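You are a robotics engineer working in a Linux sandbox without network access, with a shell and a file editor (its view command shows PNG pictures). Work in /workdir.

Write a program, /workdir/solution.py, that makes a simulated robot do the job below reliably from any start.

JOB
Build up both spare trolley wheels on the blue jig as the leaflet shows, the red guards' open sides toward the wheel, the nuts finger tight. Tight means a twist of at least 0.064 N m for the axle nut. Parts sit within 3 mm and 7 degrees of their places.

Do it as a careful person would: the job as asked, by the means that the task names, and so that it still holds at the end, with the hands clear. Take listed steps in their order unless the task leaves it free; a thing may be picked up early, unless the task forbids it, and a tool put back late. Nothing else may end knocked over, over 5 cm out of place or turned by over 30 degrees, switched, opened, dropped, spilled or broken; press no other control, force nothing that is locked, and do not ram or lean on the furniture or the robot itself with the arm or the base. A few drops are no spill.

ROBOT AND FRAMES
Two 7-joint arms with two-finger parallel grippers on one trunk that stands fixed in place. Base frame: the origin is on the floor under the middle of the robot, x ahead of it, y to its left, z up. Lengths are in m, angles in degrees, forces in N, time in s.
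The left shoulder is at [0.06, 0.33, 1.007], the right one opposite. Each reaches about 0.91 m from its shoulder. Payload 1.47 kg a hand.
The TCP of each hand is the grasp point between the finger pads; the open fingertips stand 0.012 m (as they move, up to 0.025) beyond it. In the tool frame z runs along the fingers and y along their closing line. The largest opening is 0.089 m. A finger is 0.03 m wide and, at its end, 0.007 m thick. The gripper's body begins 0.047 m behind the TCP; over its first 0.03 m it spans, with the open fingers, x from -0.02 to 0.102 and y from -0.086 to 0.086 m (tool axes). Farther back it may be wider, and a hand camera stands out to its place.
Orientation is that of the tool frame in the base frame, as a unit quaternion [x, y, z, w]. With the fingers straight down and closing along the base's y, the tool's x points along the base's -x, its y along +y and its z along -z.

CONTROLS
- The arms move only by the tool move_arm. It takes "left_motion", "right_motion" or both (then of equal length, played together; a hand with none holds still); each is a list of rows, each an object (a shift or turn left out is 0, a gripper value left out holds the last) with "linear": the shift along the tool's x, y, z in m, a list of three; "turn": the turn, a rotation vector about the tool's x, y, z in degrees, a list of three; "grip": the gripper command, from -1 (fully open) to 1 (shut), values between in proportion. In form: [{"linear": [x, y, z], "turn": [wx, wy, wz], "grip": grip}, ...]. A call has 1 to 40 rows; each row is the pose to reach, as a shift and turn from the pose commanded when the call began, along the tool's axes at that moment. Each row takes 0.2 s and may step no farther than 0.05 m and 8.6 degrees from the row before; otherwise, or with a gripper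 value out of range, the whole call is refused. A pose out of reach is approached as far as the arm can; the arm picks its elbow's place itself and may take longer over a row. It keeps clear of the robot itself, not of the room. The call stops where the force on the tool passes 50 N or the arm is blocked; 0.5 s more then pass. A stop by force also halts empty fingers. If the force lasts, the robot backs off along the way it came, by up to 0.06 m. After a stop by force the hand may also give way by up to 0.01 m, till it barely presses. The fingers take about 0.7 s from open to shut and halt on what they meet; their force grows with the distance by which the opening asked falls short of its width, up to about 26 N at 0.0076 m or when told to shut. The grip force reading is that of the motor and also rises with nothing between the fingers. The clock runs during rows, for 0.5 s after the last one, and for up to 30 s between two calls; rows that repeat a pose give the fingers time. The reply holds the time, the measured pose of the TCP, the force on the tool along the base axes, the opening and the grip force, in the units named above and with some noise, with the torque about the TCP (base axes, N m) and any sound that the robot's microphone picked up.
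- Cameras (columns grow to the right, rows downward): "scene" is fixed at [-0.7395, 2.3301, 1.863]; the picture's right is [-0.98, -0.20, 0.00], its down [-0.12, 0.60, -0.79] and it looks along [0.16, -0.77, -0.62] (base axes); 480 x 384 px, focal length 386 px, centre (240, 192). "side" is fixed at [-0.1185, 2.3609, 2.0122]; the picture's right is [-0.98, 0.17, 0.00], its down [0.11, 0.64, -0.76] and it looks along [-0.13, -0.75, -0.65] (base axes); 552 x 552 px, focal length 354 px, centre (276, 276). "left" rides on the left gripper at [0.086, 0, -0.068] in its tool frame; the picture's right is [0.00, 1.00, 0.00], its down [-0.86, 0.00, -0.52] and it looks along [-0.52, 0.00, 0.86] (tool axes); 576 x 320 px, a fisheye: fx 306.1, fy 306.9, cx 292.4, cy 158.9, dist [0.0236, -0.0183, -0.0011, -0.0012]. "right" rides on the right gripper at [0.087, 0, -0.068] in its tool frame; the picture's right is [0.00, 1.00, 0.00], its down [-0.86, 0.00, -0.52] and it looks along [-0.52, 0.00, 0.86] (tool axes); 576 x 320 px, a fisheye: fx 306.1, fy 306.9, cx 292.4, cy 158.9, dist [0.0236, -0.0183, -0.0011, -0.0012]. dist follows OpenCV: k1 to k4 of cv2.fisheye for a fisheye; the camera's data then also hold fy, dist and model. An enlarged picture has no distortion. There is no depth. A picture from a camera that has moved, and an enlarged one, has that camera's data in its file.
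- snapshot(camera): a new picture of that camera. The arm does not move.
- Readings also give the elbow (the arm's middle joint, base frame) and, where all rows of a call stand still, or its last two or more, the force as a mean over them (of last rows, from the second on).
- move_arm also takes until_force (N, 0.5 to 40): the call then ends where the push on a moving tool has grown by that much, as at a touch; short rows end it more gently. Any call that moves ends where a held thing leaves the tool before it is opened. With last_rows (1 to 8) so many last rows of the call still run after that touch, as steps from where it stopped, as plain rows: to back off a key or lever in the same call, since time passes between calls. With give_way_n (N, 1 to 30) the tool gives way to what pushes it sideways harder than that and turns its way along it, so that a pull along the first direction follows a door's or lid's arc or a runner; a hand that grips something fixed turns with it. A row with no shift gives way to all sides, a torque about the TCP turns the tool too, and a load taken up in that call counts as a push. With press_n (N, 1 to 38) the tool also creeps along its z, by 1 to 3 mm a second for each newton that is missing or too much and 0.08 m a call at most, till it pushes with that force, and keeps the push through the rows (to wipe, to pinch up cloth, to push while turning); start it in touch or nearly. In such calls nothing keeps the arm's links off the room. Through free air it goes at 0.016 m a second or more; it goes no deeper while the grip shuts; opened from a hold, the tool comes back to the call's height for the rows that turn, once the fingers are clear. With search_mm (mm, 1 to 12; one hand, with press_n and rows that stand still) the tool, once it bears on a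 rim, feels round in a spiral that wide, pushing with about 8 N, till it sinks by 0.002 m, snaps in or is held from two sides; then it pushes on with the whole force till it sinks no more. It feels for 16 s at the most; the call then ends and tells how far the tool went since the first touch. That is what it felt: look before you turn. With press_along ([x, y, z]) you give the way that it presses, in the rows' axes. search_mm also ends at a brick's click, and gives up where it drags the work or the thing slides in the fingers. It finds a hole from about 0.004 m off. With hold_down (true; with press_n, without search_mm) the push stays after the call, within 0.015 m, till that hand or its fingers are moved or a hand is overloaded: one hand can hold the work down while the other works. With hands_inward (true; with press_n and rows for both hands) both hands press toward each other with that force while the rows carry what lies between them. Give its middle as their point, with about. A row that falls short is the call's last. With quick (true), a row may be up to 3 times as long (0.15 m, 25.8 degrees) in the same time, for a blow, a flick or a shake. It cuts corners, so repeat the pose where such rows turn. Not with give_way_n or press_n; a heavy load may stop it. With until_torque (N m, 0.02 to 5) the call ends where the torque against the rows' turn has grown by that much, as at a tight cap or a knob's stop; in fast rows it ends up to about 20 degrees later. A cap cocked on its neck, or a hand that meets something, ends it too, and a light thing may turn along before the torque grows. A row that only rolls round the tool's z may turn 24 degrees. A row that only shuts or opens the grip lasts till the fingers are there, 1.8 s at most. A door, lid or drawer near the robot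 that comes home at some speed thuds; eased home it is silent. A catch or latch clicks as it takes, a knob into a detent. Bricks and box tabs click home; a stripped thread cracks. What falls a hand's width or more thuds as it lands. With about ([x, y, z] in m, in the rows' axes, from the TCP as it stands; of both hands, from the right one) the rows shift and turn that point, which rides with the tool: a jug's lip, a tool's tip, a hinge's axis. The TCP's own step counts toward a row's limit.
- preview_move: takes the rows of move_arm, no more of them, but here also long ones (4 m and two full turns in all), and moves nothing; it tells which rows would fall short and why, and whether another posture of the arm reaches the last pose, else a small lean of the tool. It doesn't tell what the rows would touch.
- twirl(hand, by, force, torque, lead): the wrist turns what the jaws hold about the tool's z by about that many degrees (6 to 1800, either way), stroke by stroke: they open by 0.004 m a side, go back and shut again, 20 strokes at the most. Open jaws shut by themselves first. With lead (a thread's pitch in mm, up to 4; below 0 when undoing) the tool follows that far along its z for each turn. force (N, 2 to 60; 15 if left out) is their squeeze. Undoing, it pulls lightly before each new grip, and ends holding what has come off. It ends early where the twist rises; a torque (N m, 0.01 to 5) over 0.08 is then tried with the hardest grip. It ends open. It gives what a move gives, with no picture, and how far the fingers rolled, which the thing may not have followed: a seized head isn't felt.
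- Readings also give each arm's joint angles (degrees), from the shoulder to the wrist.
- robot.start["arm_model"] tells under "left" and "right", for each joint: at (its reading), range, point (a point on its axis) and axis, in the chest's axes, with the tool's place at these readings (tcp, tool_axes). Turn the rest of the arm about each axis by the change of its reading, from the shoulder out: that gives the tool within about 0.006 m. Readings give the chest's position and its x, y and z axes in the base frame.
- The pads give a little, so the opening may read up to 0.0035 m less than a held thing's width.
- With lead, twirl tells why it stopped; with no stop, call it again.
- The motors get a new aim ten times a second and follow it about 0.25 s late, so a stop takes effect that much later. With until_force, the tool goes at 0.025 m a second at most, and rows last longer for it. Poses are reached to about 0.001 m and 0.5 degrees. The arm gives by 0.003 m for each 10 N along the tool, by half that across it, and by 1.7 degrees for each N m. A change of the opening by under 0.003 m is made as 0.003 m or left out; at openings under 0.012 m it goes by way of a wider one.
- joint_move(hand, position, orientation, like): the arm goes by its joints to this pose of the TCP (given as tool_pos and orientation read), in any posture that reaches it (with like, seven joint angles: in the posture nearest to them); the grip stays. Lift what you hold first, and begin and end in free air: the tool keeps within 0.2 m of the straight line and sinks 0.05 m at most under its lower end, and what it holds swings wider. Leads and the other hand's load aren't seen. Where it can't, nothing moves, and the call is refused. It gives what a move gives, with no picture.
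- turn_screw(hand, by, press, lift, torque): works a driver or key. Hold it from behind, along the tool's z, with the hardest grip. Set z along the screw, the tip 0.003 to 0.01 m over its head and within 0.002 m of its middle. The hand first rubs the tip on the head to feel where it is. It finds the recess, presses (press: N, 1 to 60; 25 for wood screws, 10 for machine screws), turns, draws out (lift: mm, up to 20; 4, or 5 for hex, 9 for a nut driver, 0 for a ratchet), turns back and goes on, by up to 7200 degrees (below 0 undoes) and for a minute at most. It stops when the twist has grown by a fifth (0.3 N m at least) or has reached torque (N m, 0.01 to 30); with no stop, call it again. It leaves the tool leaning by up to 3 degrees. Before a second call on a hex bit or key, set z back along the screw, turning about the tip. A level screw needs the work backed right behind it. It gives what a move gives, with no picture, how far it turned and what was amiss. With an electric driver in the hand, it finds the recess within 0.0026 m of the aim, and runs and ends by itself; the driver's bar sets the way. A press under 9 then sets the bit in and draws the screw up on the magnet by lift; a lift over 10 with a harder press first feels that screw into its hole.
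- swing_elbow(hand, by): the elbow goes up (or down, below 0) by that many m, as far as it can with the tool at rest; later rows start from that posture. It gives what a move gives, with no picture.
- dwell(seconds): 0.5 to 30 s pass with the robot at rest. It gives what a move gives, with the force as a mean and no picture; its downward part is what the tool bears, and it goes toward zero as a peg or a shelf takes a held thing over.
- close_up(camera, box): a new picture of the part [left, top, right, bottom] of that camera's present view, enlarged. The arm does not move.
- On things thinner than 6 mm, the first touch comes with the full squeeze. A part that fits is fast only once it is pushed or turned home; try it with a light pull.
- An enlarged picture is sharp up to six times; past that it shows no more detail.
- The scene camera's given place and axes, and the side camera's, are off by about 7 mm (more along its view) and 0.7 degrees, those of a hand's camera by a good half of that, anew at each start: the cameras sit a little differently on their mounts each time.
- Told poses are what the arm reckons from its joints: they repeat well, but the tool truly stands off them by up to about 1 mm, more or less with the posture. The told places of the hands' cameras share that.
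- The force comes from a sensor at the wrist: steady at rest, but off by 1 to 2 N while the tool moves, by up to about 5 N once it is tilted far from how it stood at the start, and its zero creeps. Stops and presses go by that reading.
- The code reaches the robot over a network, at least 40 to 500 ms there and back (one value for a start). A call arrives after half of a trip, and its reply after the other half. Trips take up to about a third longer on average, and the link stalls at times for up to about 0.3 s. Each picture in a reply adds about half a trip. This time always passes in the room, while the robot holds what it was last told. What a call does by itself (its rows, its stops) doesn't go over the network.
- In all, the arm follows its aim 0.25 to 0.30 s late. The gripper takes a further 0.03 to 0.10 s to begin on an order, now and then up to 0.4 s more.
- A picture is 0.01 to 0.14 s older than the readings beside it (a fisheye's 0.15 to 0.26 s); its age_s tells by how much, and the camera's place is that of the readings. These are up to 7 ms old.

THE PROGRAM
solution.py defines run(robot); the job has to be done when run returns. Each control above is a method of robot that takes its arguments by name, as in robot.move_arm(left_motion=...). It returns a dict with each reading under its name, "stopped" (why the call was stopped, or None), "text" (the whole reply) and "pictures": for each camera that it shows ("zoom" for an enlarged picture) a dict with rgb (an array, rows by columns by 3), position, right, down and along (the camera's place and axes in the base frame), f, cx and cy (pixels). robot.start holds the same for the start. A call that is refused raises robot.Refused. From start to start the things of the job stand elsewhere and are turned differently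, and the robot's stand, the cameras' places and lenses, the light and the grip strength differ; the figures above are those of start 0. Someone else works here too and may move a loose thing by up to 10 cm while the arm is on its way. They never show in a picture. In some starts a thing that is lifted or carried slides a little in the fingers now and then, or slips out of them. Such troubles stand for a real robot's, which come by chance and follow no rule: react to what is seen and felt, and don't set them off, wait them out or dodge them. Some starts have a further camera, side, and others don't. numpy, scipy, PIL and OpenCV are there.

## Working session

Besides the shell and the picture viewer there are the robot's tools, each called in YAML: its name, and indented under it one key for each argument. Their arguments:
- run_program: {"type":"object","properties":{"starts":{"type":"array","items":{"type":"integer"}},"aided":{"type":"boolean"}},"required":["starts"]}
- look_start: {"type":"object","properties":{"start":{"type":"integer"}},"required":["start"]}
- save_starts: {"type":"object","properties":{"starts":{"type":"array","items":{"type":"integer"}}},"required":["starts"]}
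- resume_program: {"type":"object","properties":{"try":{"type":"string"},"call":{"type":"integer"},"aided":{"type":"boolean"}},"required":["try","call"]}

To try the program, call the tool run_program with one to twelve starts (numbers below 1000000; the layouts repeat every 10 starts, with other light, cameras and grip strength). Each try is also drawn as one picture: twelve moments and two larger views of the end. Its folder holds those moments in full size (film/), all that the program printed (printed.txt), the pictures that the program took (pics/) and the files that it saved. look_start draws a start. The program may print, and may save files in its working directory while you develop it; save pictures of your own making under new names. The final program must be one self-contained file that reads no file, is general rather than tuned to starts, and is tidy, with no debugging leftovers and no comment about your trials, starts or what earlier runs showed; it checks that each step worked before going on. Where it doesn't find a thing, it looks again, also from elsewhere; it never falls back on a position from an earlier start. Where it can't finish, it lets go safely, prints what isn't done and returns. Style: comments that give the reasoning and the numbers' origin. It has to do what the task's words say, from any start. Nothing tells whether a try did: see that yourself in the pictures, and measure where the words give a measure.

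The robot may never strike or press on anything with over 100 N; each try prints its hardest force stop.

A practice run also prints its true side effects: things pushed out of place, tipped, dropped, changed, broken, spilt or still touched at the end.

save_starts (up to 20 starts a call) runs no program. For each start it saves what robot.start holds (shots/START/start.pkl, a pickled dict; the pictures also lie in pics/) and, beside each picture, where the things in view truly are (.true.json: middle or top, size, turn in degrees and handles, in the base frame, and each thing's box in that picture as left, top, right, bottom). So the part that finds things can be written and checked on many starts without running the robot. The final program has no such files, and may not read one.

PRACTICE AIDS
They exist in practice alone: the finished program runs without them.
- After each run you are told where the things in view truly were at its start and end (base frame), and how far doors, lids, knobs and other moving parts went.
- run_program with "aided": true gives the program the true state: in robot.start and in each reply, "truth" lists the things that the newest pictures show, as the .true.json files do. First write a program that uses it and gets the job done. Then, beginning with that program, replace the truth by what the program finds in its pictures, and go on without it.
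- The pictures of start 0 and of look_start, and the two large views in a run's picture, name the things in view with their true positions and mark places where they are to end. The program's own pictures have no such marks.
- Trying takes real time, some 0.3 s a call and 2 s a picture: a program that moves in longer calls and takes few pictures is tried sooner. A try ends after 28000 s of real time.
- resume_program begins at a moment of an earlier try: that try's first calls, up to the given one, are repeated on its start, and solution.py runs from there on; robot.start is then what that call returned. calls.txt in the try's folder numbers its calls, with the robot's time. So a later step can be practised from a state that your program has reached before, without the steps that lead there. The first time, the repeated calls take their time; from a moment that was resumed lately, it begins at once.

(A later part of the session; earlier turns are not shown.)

View /workdir/runs/027_start87/film.png

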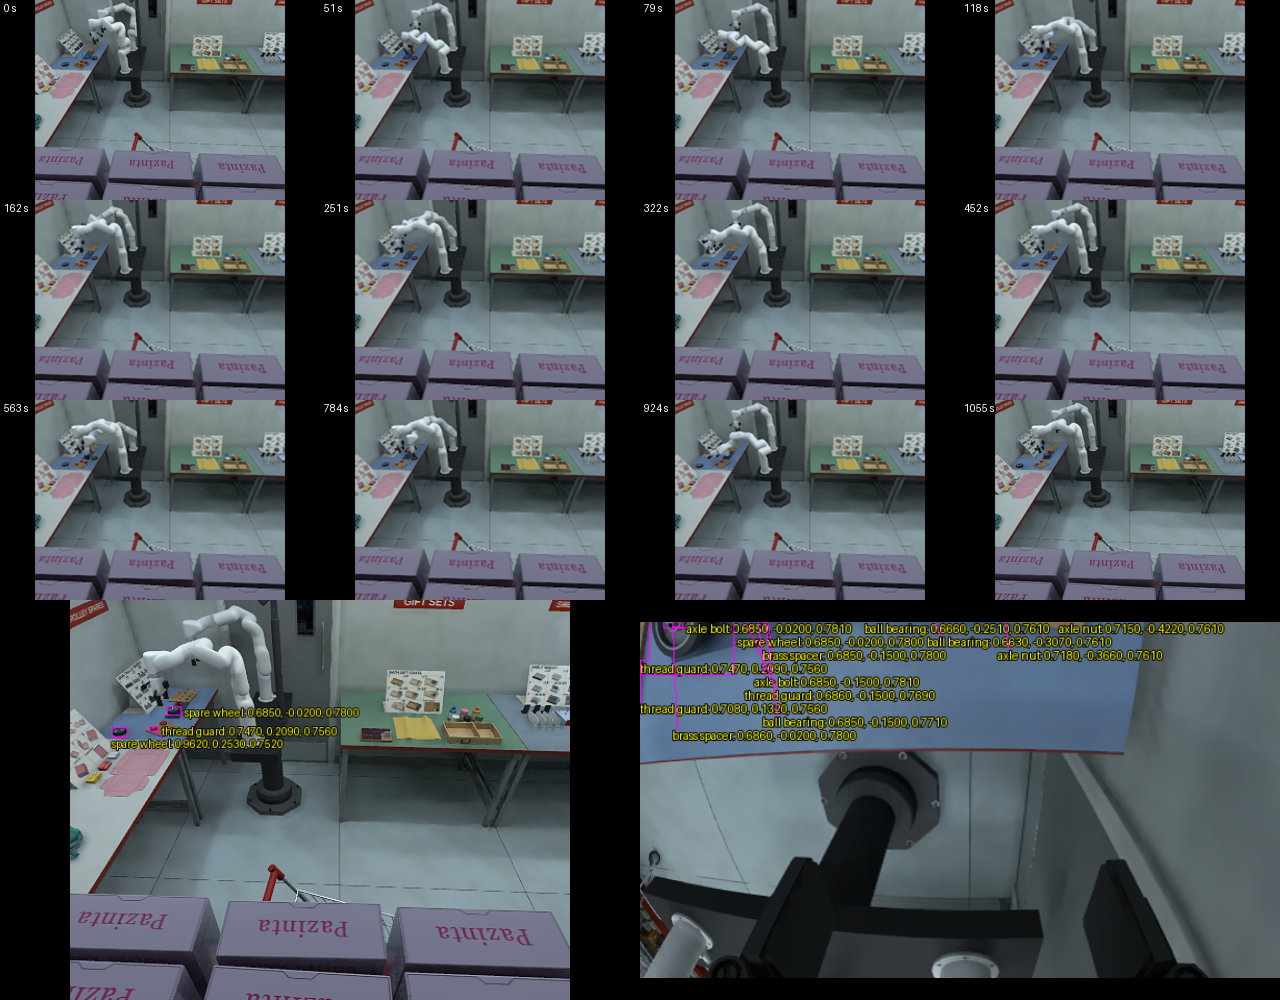

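```bash
cd /workdir; wc -l src/*; cat build.sh
```

```text
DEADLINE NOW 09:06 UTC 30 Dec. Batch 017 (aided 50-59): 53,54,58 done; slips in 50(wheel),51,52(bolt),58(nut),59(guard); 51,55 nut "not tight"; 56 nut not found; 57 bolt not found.
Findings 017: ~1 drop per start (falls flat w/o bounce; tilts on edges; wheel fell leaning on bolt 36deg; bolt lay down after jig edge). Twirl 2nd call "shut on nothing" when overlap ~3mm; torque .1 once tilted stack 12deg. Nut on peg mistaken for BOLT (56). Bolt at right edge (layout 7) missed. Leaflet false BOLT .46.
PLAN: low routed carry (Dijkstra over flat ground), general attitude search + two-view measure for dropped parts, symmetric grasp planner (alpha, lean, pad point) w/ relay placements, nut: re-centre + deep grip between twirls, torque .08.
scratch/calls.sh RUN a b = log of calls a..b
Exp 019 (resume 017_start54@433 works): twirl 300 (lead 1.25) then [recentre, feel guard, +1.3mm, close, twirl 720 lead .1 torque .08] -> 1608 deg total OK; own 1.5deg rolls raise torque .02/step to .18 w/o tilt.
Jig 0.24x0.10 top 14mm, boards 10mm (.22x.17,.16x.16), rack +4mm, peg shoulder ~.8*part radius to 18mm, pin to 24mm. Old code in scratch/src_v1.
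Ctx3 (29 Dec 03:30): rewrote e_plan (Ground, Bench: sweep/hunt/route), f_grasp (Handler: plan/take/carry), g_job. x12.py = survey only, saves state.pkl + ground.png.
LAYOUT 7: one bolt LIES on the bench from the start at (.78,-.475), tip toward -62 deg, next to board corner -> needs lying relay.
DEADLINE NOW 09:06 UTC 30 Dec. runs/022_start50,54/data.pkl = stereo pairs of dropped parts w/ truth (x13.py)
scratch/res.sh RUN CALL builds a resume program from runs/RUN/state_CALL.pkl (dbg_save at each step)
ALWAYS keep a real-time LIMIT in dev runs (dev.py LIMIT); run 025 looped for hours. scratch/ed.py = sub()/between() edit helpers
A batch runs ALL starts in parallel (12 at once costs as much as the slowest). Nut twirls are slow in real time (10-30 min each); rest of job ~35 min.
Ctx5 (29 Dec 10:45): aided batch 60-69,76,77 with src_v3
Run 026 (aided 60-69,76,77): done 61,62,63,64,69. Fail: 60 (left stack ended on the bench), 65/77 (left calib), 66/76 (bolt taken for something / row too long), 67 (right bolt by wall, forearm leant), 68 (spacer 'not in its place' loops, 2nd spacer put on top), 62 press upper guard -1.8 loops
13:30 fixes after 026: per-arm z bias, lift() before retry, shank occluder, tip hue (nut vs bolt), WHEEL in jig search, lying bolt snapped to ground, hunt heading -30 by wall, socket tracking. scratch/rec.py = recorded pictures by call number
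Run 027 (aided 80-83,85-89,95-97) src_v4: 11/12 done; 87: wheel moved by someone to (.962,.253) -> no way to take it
   51 src/a_head.py
  389 src/b_view.py
   62 src/c_shapes.py
  376 src/d_arm.py
  275 src/e_plan.py
  249 src/f_grasp.py
  315 src/g_job.py
 1717 total
#!/bin/bash
# ./build.sh -> final; ./build.sh dev -> with logging; ./build.sh scratch/xN.py -> experiment.  Lines ending in "# DEV" are dropped from the final.
cd /workdir
if [ "$1" = dev ]; then cat src/*.py scratch/dev.py > solution.py
elif [ -n "$1" ]; then cat src/*.py $1 scratch/dev.py > solution.py
else cat src/*.py | grep -v '# DEV$' > solution.py; fi
python3 -m py_compile solution.py
```

```bash
cd /workdir; cat src/a_head.py src/e_plan.py
```

```text
import collections
import contextlib
import functools
import itertools

import cv2
import numpy as np
from scipy import ndimage, sparse
from scipy.optimize import least_squares
from scipy.sparse.csgraph import dijkstra
from scipy.spatial.transform import Rotation

MM = 0.001
UP = np.array([0.0, 0.0, 1.0])
BENCH = 0.74  # a first guess of the bench's height, for looking only: every part's height is measured


def rot(vector):
    """Rotation matrix of a rotation vector in radians."""
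    return Rotation.from_rotvec(vector).as_matrix()


def rot_z(degrees):
    return rot(UP * np.radians(degrees))


def unit(v):
    return v / np.maximum(np.linalg.norm(v, axis=-1, keepdims=True), 1e-12)


def wrap(angle, period=360.0):
    return (angle + period / 2) % period - period / 2


def alike(axes, other):
    """Whether two orientations are within 15 degrees of each other."""
    return np.trace(axes.T @ other) > 1 + 2 * np.cos(np.radians(15))


def at_height(point, z):
    return np.array([point[0], point[1], z])


def apart(a, b):
    """Distance in plan of two points, or of many from one."""
    return np.hypot(a[..., 0] - b[0], a[..., 1] - b[1])


def grid(x, y, z):
    return np.array(list(itertools.product(x, y, z)))


# ---------------------------------------------------------------- the bench

WALL_GAP = 0.04  # from the bench's right edge to the wall beside it (felt with the hand)
BOARD, JIG, SOCKET_TOP = 0.010, 0.014, 0.0243  # heights over the bench
PIXEL = 2 * MM
CELL = 0.04  # a sweep tries each shape once in each such square; an enlarged picture holds 3 by 3 of them
LEVELS = (0, 9, 18)  # mm over the bench: parts stand on it, on the boards or on their pegs
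TILE = 0.09  # a hunt takes a pair of pictures of each such square


def way_to(area):
    """How far each pixel of a map lies from an area."""
    return ndimage.distance_transform_edt(~area) * PIXEL if area.any() else np.full(area.shape, np.inf)


def room_in(area):
    return way_to(~area)


def cheapest_way(cost, start, goal):
    """The cells of a map (as flat indices) that lead from start to goal at the least cost."""
    index = np.arange(cost.size).reshape(cost.shape)
    pairs = [(index[1:], index[:-1], 1), (index[:, 1:], index[:, :-1], 1),
             (index[1:, 1:], index[:-1, :-1], 1.41), (index[1:, :-1], index[:-1, 1:], 1.41)]
    a, b, length = np.hstack([[a.ravel(), b.ravel(), np.full(a.size, length)] for a, b, length in pairs])
    a, b = a.astype(int), b.astype(int)
    graph = sparse.csr_matrix(((cost.flat[a] + cost.flat[b]) * length, (a, b)), (cost.size, cost.size))
    onward, way = dijkstra(graph, directed=False, indices=goal, return_predecessors=True)[1], [start]
    while way[-1] != goal:
        way.append(onward[way[-1]])
    return way


class Ground:
    """A map of the bench, pieced together from wide pictures; rows run along x, columns along y."""

    def __init__(self, sockets=()):
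        self.level = np.mean([socket.top[2] - SOCKET_TOP for socket in sockets]) if sockets else BENCH
        self.points = [0.44, -0.7, self.level] + np.moveaxis(np.mgrid[:320, :680, :1][..., 0], 0, -1) * PIXEL
        self.blue = self.top = self.jig = np.zeros(self.points.shape[:2], bool)
        self.height, self.wall = np.zeros(self.blue.shape), -np.inf
        if sockets:  # the jig is as blue as the bench: it measures 0.24 by 0.10 m round its sockets
            along = unit(sockets[0].place - sockets[1].place)
            off = self.points - (sockets[0].place + sockets[1].place) / 2
            self.jig = (abs(off @ along) < 0.12) & (abs(off @ np.cross(along, UP)) < 0.05)

    def blue_in(self, view, rise):
        """Where the picture shows the bare top, if all in it lay so high over the bench."""
        points = self.points + UP * rise
        seen = view.shows(points) & (abs(points - view.place - [0.04, 0, 0])[..., :2] < (0.24, 0.36)).all(-1)
        hue = view.hue(points)  # the top is the bluest large thing in view, whatever the colour cast
        blue = seen & (hue > np.percentile(hue[seen & (points[..., 0] > 0.52)], 80) - 0.17)
        labels, _ = ndimage.label(ndimage.binary_opening(blue, np.ones((3, 3))))
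        return labels == np.argmax([0, *np.bincount(labels.ravel())[1:]])

    def add(self, view):
        """Enter a wide picture; returns the hue of the bare top in it."""
        # What a board hides at the bench's level and also at that of its own top is just its footprint.
        bare = self.blue_in(view, 0)
        self.blue = self.blue | bare | self.blue_in(view, BOARD)
        # Things on the bench lie within the hull of the blue.  So does the leaflet at the back, beyond the
        # jig and the boards; unlike them it has no blue behind it.
        hull = cv2.convexHull(np.argwhere(self.blue)[:, ::-1].astype(np.int32))
        self.top = cv2.fillConvexPoly(np.zeros(self.blue.shape, np.uint8), hull, 1) > 0
        self.top &= (np.cumsum(self.blue[::-1], 0)[::-1] > 0) | (self.points[..., 0] < 0.8)
        covered = self.top & ~self.blue
        boards = covered & (way_to(room_in(covered) > 0.055) < 0.08)  # wider than a wheel; out to the corners
        self.height = np.maximum(BOARD * boards, JIG * self.jig)
        self.off_top = way_to(self.top)
        self.wall = self.points[0, int(np.percentile(self.blue.argmax(1)[self.blue.any(1)], 20)), 1] - WALL_GAP
        return np.median(view.hue(self.points[bare]))

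    def pixel_of(self, points):
        index = np.rint((points - self.points[0, 0])[..., :2] / PIXEL).astype(int)
        return tuple(np.clip(index, 0, np.array(self.blue.shape) - 1).T)

    def under(self, points):
        return self.level + self.height[self.pixel_of(points)]

    def near_top(self, point, within):
        """False for the floor, the next bench and the leaflet with its pictures of parts."""
        return self.off_top[self.pixel_of(point)] < within


class Bench:
    """The two arms, and what they have seen of the bench."""

    def __init__(self, robot):
        self.left, self.right = self.arms = Arm(robot, "left"), Arm(robot, "right")
        self.ground = Ground()
        self.loose = []  # parts still to be fitted
        self.fixed = []  # sockets, fitted parts and emptied pegs
        self.mistaken = []  # finds that a closer look did not bear out

    def make_way_for(self, arm):
        for other in self.arms:
            if other is not arm:
                other.rest()
        return arm

    def found(self, shape):
        return sorted((part for part in self.loose if part.shape is shape), key=lambda part: -part.support)

    # -- the sweep, for upright parts

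    def note(self, fit, view):
        """Keep a find, unless a thing with more edges to show for it lies on the same line of sight.

        A bearing's inner ring, for one, passes for a spacer."""
        def in_line(thing):
            return np.linalg.norm(np.cross(unit(fit.middle - view.place), thing.middle - fit.middle)) < 0.015

        if fit.support < SURE or not self.ground.near_top(fit.middle, fit.shape.radius + 0.005):
            return
        rivals = list(filter(in_line, self.loose))
        known = self.fixed + [find for find in self.mistaken if find.shape is fit.shape]
        if not any(map(in_line, known)) and all(fit.evidence > rival.evidence for rival in rivals):
            self.loose = [part for part in self.loose if part not in rivals] + [fit]
            dbg(view, [fit], 'find', False)  # DEV

    def scan(self, view, cell, shapes):
        ray = unit(cell - view.place)
        for shape in shapes:
            middle = view.on_level(view.project(cell), self.ground.level + shape.height / 2)
            levels = LEVELS if shape.radius > 0.01 else LEVELS[1:2]  # a small part looks the same at all of them
            guesses = variants(Fit(shape, middle - UP * shape.height / 2), levels, range(0, 60, 15), ray)
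            fit = locate(view, guesses, 0.6 * CELL, (0.03, 0.004, 0))
            # From straight above a nut has a bolt's outline, but it shows wood or the bench in its middle.
            if shape is not BOLT or BOLT.hues[0] < view.hue(fit.top) < BOLT.hues[1]:
                self.note(fit, view)

    def sweep(self, shapes, near, shift=0.0):
        """Look the bench over for these shapes, beginning round the point near; yields after each picture.

        From 0.36 m up, each lookout has two rows of three tiles in the part of the picture that the fingers
        leave clear.  With a shift, all is seen from elsewhere and under other glints."""
        def squares(middle, size, rows):
            return sorted((middle + size * np.array([x, y, 0]) for x in rows for y in (-1, 0, 1)),
                          key=lambda square: apart(square, near))

        shift = np.array([0.4 * shift, shift, self.ground.level])
        blocks = [(shift + [x, y, 0.015], shift + [eye, max(y, -0.32), 0.36], lean)
                  for x, eye, lean in ((0.61, 0.64, 17), (0.85, 0.77, 31)) for y in (-0.42, -0.06, 0.3)]
        for middle, eye, lean in sorted(blocks, key=lambda block: apart(block[0], near)):
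            arm, axes = self.make_way_for(self.left if eye[1] > 0.1 else self.right), hand_axes(0, lean)
            arm.travel(eye - axes @ arm.mount[0], axes, step=0.04, grip=-1)
            arm.blue += self.ground.add(arm.wide_view())
            self.right.wall = self.ground.wall
            for tile in squares(middle, 3 * CELL, (-0.5, 0.5)):
                cells = [cell for cell in squares(tile, CELL, (-1, 0, 1)) if self.ground.near_top(cell, CELL)]
                if cells:
                    view = arm.close_view(tile, 2 * CELL)
                    for cell in cells:
                        self.scan(view, cell, shapes)
                    if BOLT in shapes:
                        self.note(grey_stripe(view, tile, 1.5 * CELL), view)
                    yield

    def search(self, shapes, near, enough):
        """Sweep until enough() holds, from other lookouts if need be."""
        return enough() or any(enough() for shift in (0.05, 0.0) for _ in self.sweep(shapes, near, shift))

    # -- the hunt, for a part that may lie any way

    def shanks(self):
        """Boxes within the bolts in the jig: they hide much of a small part that is on them."""
        return [(bolt.place + UP * 0.028, np.eye(3), np.array([3.5, 3.5, 14]) * MM)
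                for bolt in self.fixed if bolt.shape is BOLT]

    def look_twice(self, spot, radius, back):
        """Enlarged pictures of what lies within radius of spot, from two places 0.14 m apart and 0.23 m up.

        The hand leans more the farther out it looks: near the robot, a lean would straighten the wrist.
        Near the wall it also turns toward it, which keeps the wrist and the forearm away."""
        arm, wall = self.make_way_for(self.left if spot[1] > 0 else self.right), self.ground.wall
        above = np.array([min(0.36 + spot[0] / 2, 0.8) - back, max(spot[1], wall + 0.2), self.ground.level + 0.23])
        heading, views = -30 * (spot[1] < wall + 0.27), []
        for eye in sorted((above + [0, aside, 0] for aside in (-0.07, 0.07)), key=lambda eye: apart(eye, arm.place)):
            axes = hand_axes(heading, 22 + np.degrees(np.arctan2((spot - eye) @ rot_z(heading)[:, 0], 0.22)))
            arm.travel(eye - axes @ arm.mount[0], axes, grip=-1)
            views.append(arm.close_view(spot, radius))
            views[-1].blind += self.shanks()
        return views

    def lying_bolt(self, views, spot, reach):
        """A bolt on its side in two views.  Their lines of sight cross 7 to 12 mm over what it lies on."""
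        fits = [grey_stripe(view, spot, reach) for view in views]
        place, miss = crossing(views, [fit.middle for fit in fits])
        seen, mapped = place[2] - 0.0095, self.ground.under(place)
        fit = fits[0].moved(at_height(place, (mapped if abs(seen - mapped) < 0.006 else seen) + 0.005) - fits[0].middle)
        fit.support = min(fit.support for fit in fits) * (miss < 0.004 and alike(fits[0].axes, fits[1].axes))
        return fit

    def could_lie(self, fit, views):
        """Of the right colour, and not off the bench, sunk into it, or where another thing or nothing was found."""
        filling = fit.carry(fit.shape.filling)
        failures = sum(find.shape is fit.shape and apart(find.middle, fit.middle) < 0.004 for find in self.mistaken)
        return (all(map(fit.has_its_colour, views)) and self.ground.near_top(fit.middle, 0.004)
                and filling[:, 2].min() > self.ground.level - 0.004 and failures < 3
                and all(apart(fit.middle, part.middle) > min(part.shape.radius, 0.012) for part in self.loose)
                and all(thing.contains(filling).mean() < 0.2 for thing in self.loose + self.fixed))

    def recognise(self, views, shape, spot, most_tilt):
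        """The best match in a pair of views, at any height up to that of a full stack."""
        if shape is BOLT and most_tilt:
            return self.lying_bolt(views, spot, TILE / 2 + 0.01)
        small = [view.shrunk(spot, 44 / shape.size) for view in views]
        heights = shape.radius / 2 + np.arange(0.003, 0.062, 0.016)
        middles = [Fit(shape, at_height(spot, self.ground.level + height - shape.height / 2)) for height in heights]
        spins = (0, 20, 40) if shape is NUT else (0,)
        guesses = [guess for fit in middles for guess in attitudes(fit, most_tilt, 15, spins)]
        roughs = []
        for rough in itertools.islice(match_pair(small, guesses, TILE / 2, 0.008), 1500):
            gaps = [np.linalg.norm(rough.middle - other.middle) + np.linalg.norm(rough.top - other.top) for other in roughs]
            if len(roughs) < 3 and min(gaps, default=1) > shape.size / 3 and self.could_lie(rough, views):
                roughs.append(rough)
        fits = [settle_pair(views, rough) for rough in roughs]
        dbg(views[0], fits, 'tile')  # DEV
        return max((fit for fit in fits if self.could_lie(fit, views)), key=lambda fit: fit.support, default=middles[0])

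    def hunt(self, shape, near, reach):
        """The exact pose of a part that is not among the known ones, in widening rings round near; or None."""
        steps = np.arange(-round(reach / TILE), round(reach / TILE) + 1) * TILE
        spots = [spot for spot in grid(near[0] + steps, near[1] + steps, [self.ground.level + 0.02])
                 if self.ground.near_top(spot, TILE / 2)]
        for spot, back in sorted(itertools.product(spots, (0.0, 0.04)), key=lambda way: apart(way[0], near) + way[1]):
            views = self.look_twice(spot, TILE / 2 + shape.size / 2 + 0.012, back)
            for most_tilt in (0, 90):
                fit = self.recognise(views, shape, spot, most_tilt)
                if fit.support > LIKELY:
                    close = self.look_twice(fit.middle, shape.size / 2 + 0.014, back)
                    lying = shape is BOLT and most_tilt
                    fit = self.lying_bolt(close, fit.middle, 0.012) if lying else settle_pair(close, fit)
                    dbg(close[0], [fit], 'hunt')  # DEV
                    if fit.support > SURE and self.could_lie(fit, close):
                        # All but a bolt are alike at both ends, and are best taken with the top toward the robot.
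                        away = shape is not BOLT and fit.axes[0, 2] > 0 and fit.tilt > 85
                        return fit.moved(turn=rot(unit(np.cross(fit.axes[:, 2], UP)) * np.pi * away))
        return None

    # -- room to move in

    def headroom(self, points, margin=0.0, but=None):
        """By how much these points clear the things under them; loose ones are known to some 4 mm only."""
        roofs = ([thing.roof(points, margin) for thing in self.fixed]
                 + [part.roof(points, margin + 0.004) + 0.002 for part in self.loose if part is not but])
        return (points[:, 2] - np.max(roofs, 0)).min()

    def off_wall(self, arm, place, axes, points):
        """The room left beside the wall; the forearm's end reaches 0.086 m round the wrist (felt on the wall)."""
        return min(points[:, 1].min(), arm.wrist(place, axes)[1] - 0.086) - self.ground.wall - 0.008

    def free_spot(self, shape):
        """A bare place for a part, as near as may be to where both arms work best."""
        points = self.ground.points
        room = room_in(self.ground.blue & ~self.ground.jig)
        for thing in self.loose + self.fixed:
            room = np.minimum(room, apart(points, thing.middle) - thing.shape.size / 2)
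        cost = apart(points, np.array([0.56, -0.12])) + 20 * np.maximum(shape.size / 2 + 0.03 - room, 0)
        return points.reshape(-1, 3)[cost.argmin()]

    def route(self, arm, start, goal, radius):
        """Points 10 mm apart that lead a part over ground where it would land flat and harm nothing, if it fell."""
        ground, coarse = self.ground, np.s_[::5, ::5]
        points, flat = ground.points[coarse], room_in(ndimage.laplace(ground.height) == 0)[coarse]
        cost = 1.0 + 8 * (flat < radius + 0.012)
        for thing in self.loose + self.fixed:
            gap, tall = apart(points, thing.middle) - thing.shape.radius - radius, thing.top[2] > ground.level + 0.035
            cost = np.maximum(cost, 30 * (gap < 0.025) if tall else 9 * (gap < 0.012))
        cost += 30 * (room_in(ground.top)[coarse] < radius + 0.015) + 10 * (points[..., 1] < ground.wall + 0.13)
        cost += 300 * (apart(points, arm.shoulder) > max(apart(start, arm.shoulder), apart(goal, arm.shoulder)) + 0.01)
        cells = cheapest_way(cost, apart(points, start).argmin(), apart(points, goal).argmin())
        way = ndimage.uniform_filter1d(points.reshape(-1, 3)[cells], 3, axis=0, mode="nearest")
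        return np.vstack([at_height(start, ground.level), way[1:-1], at_height(goal, ground.level)])
```

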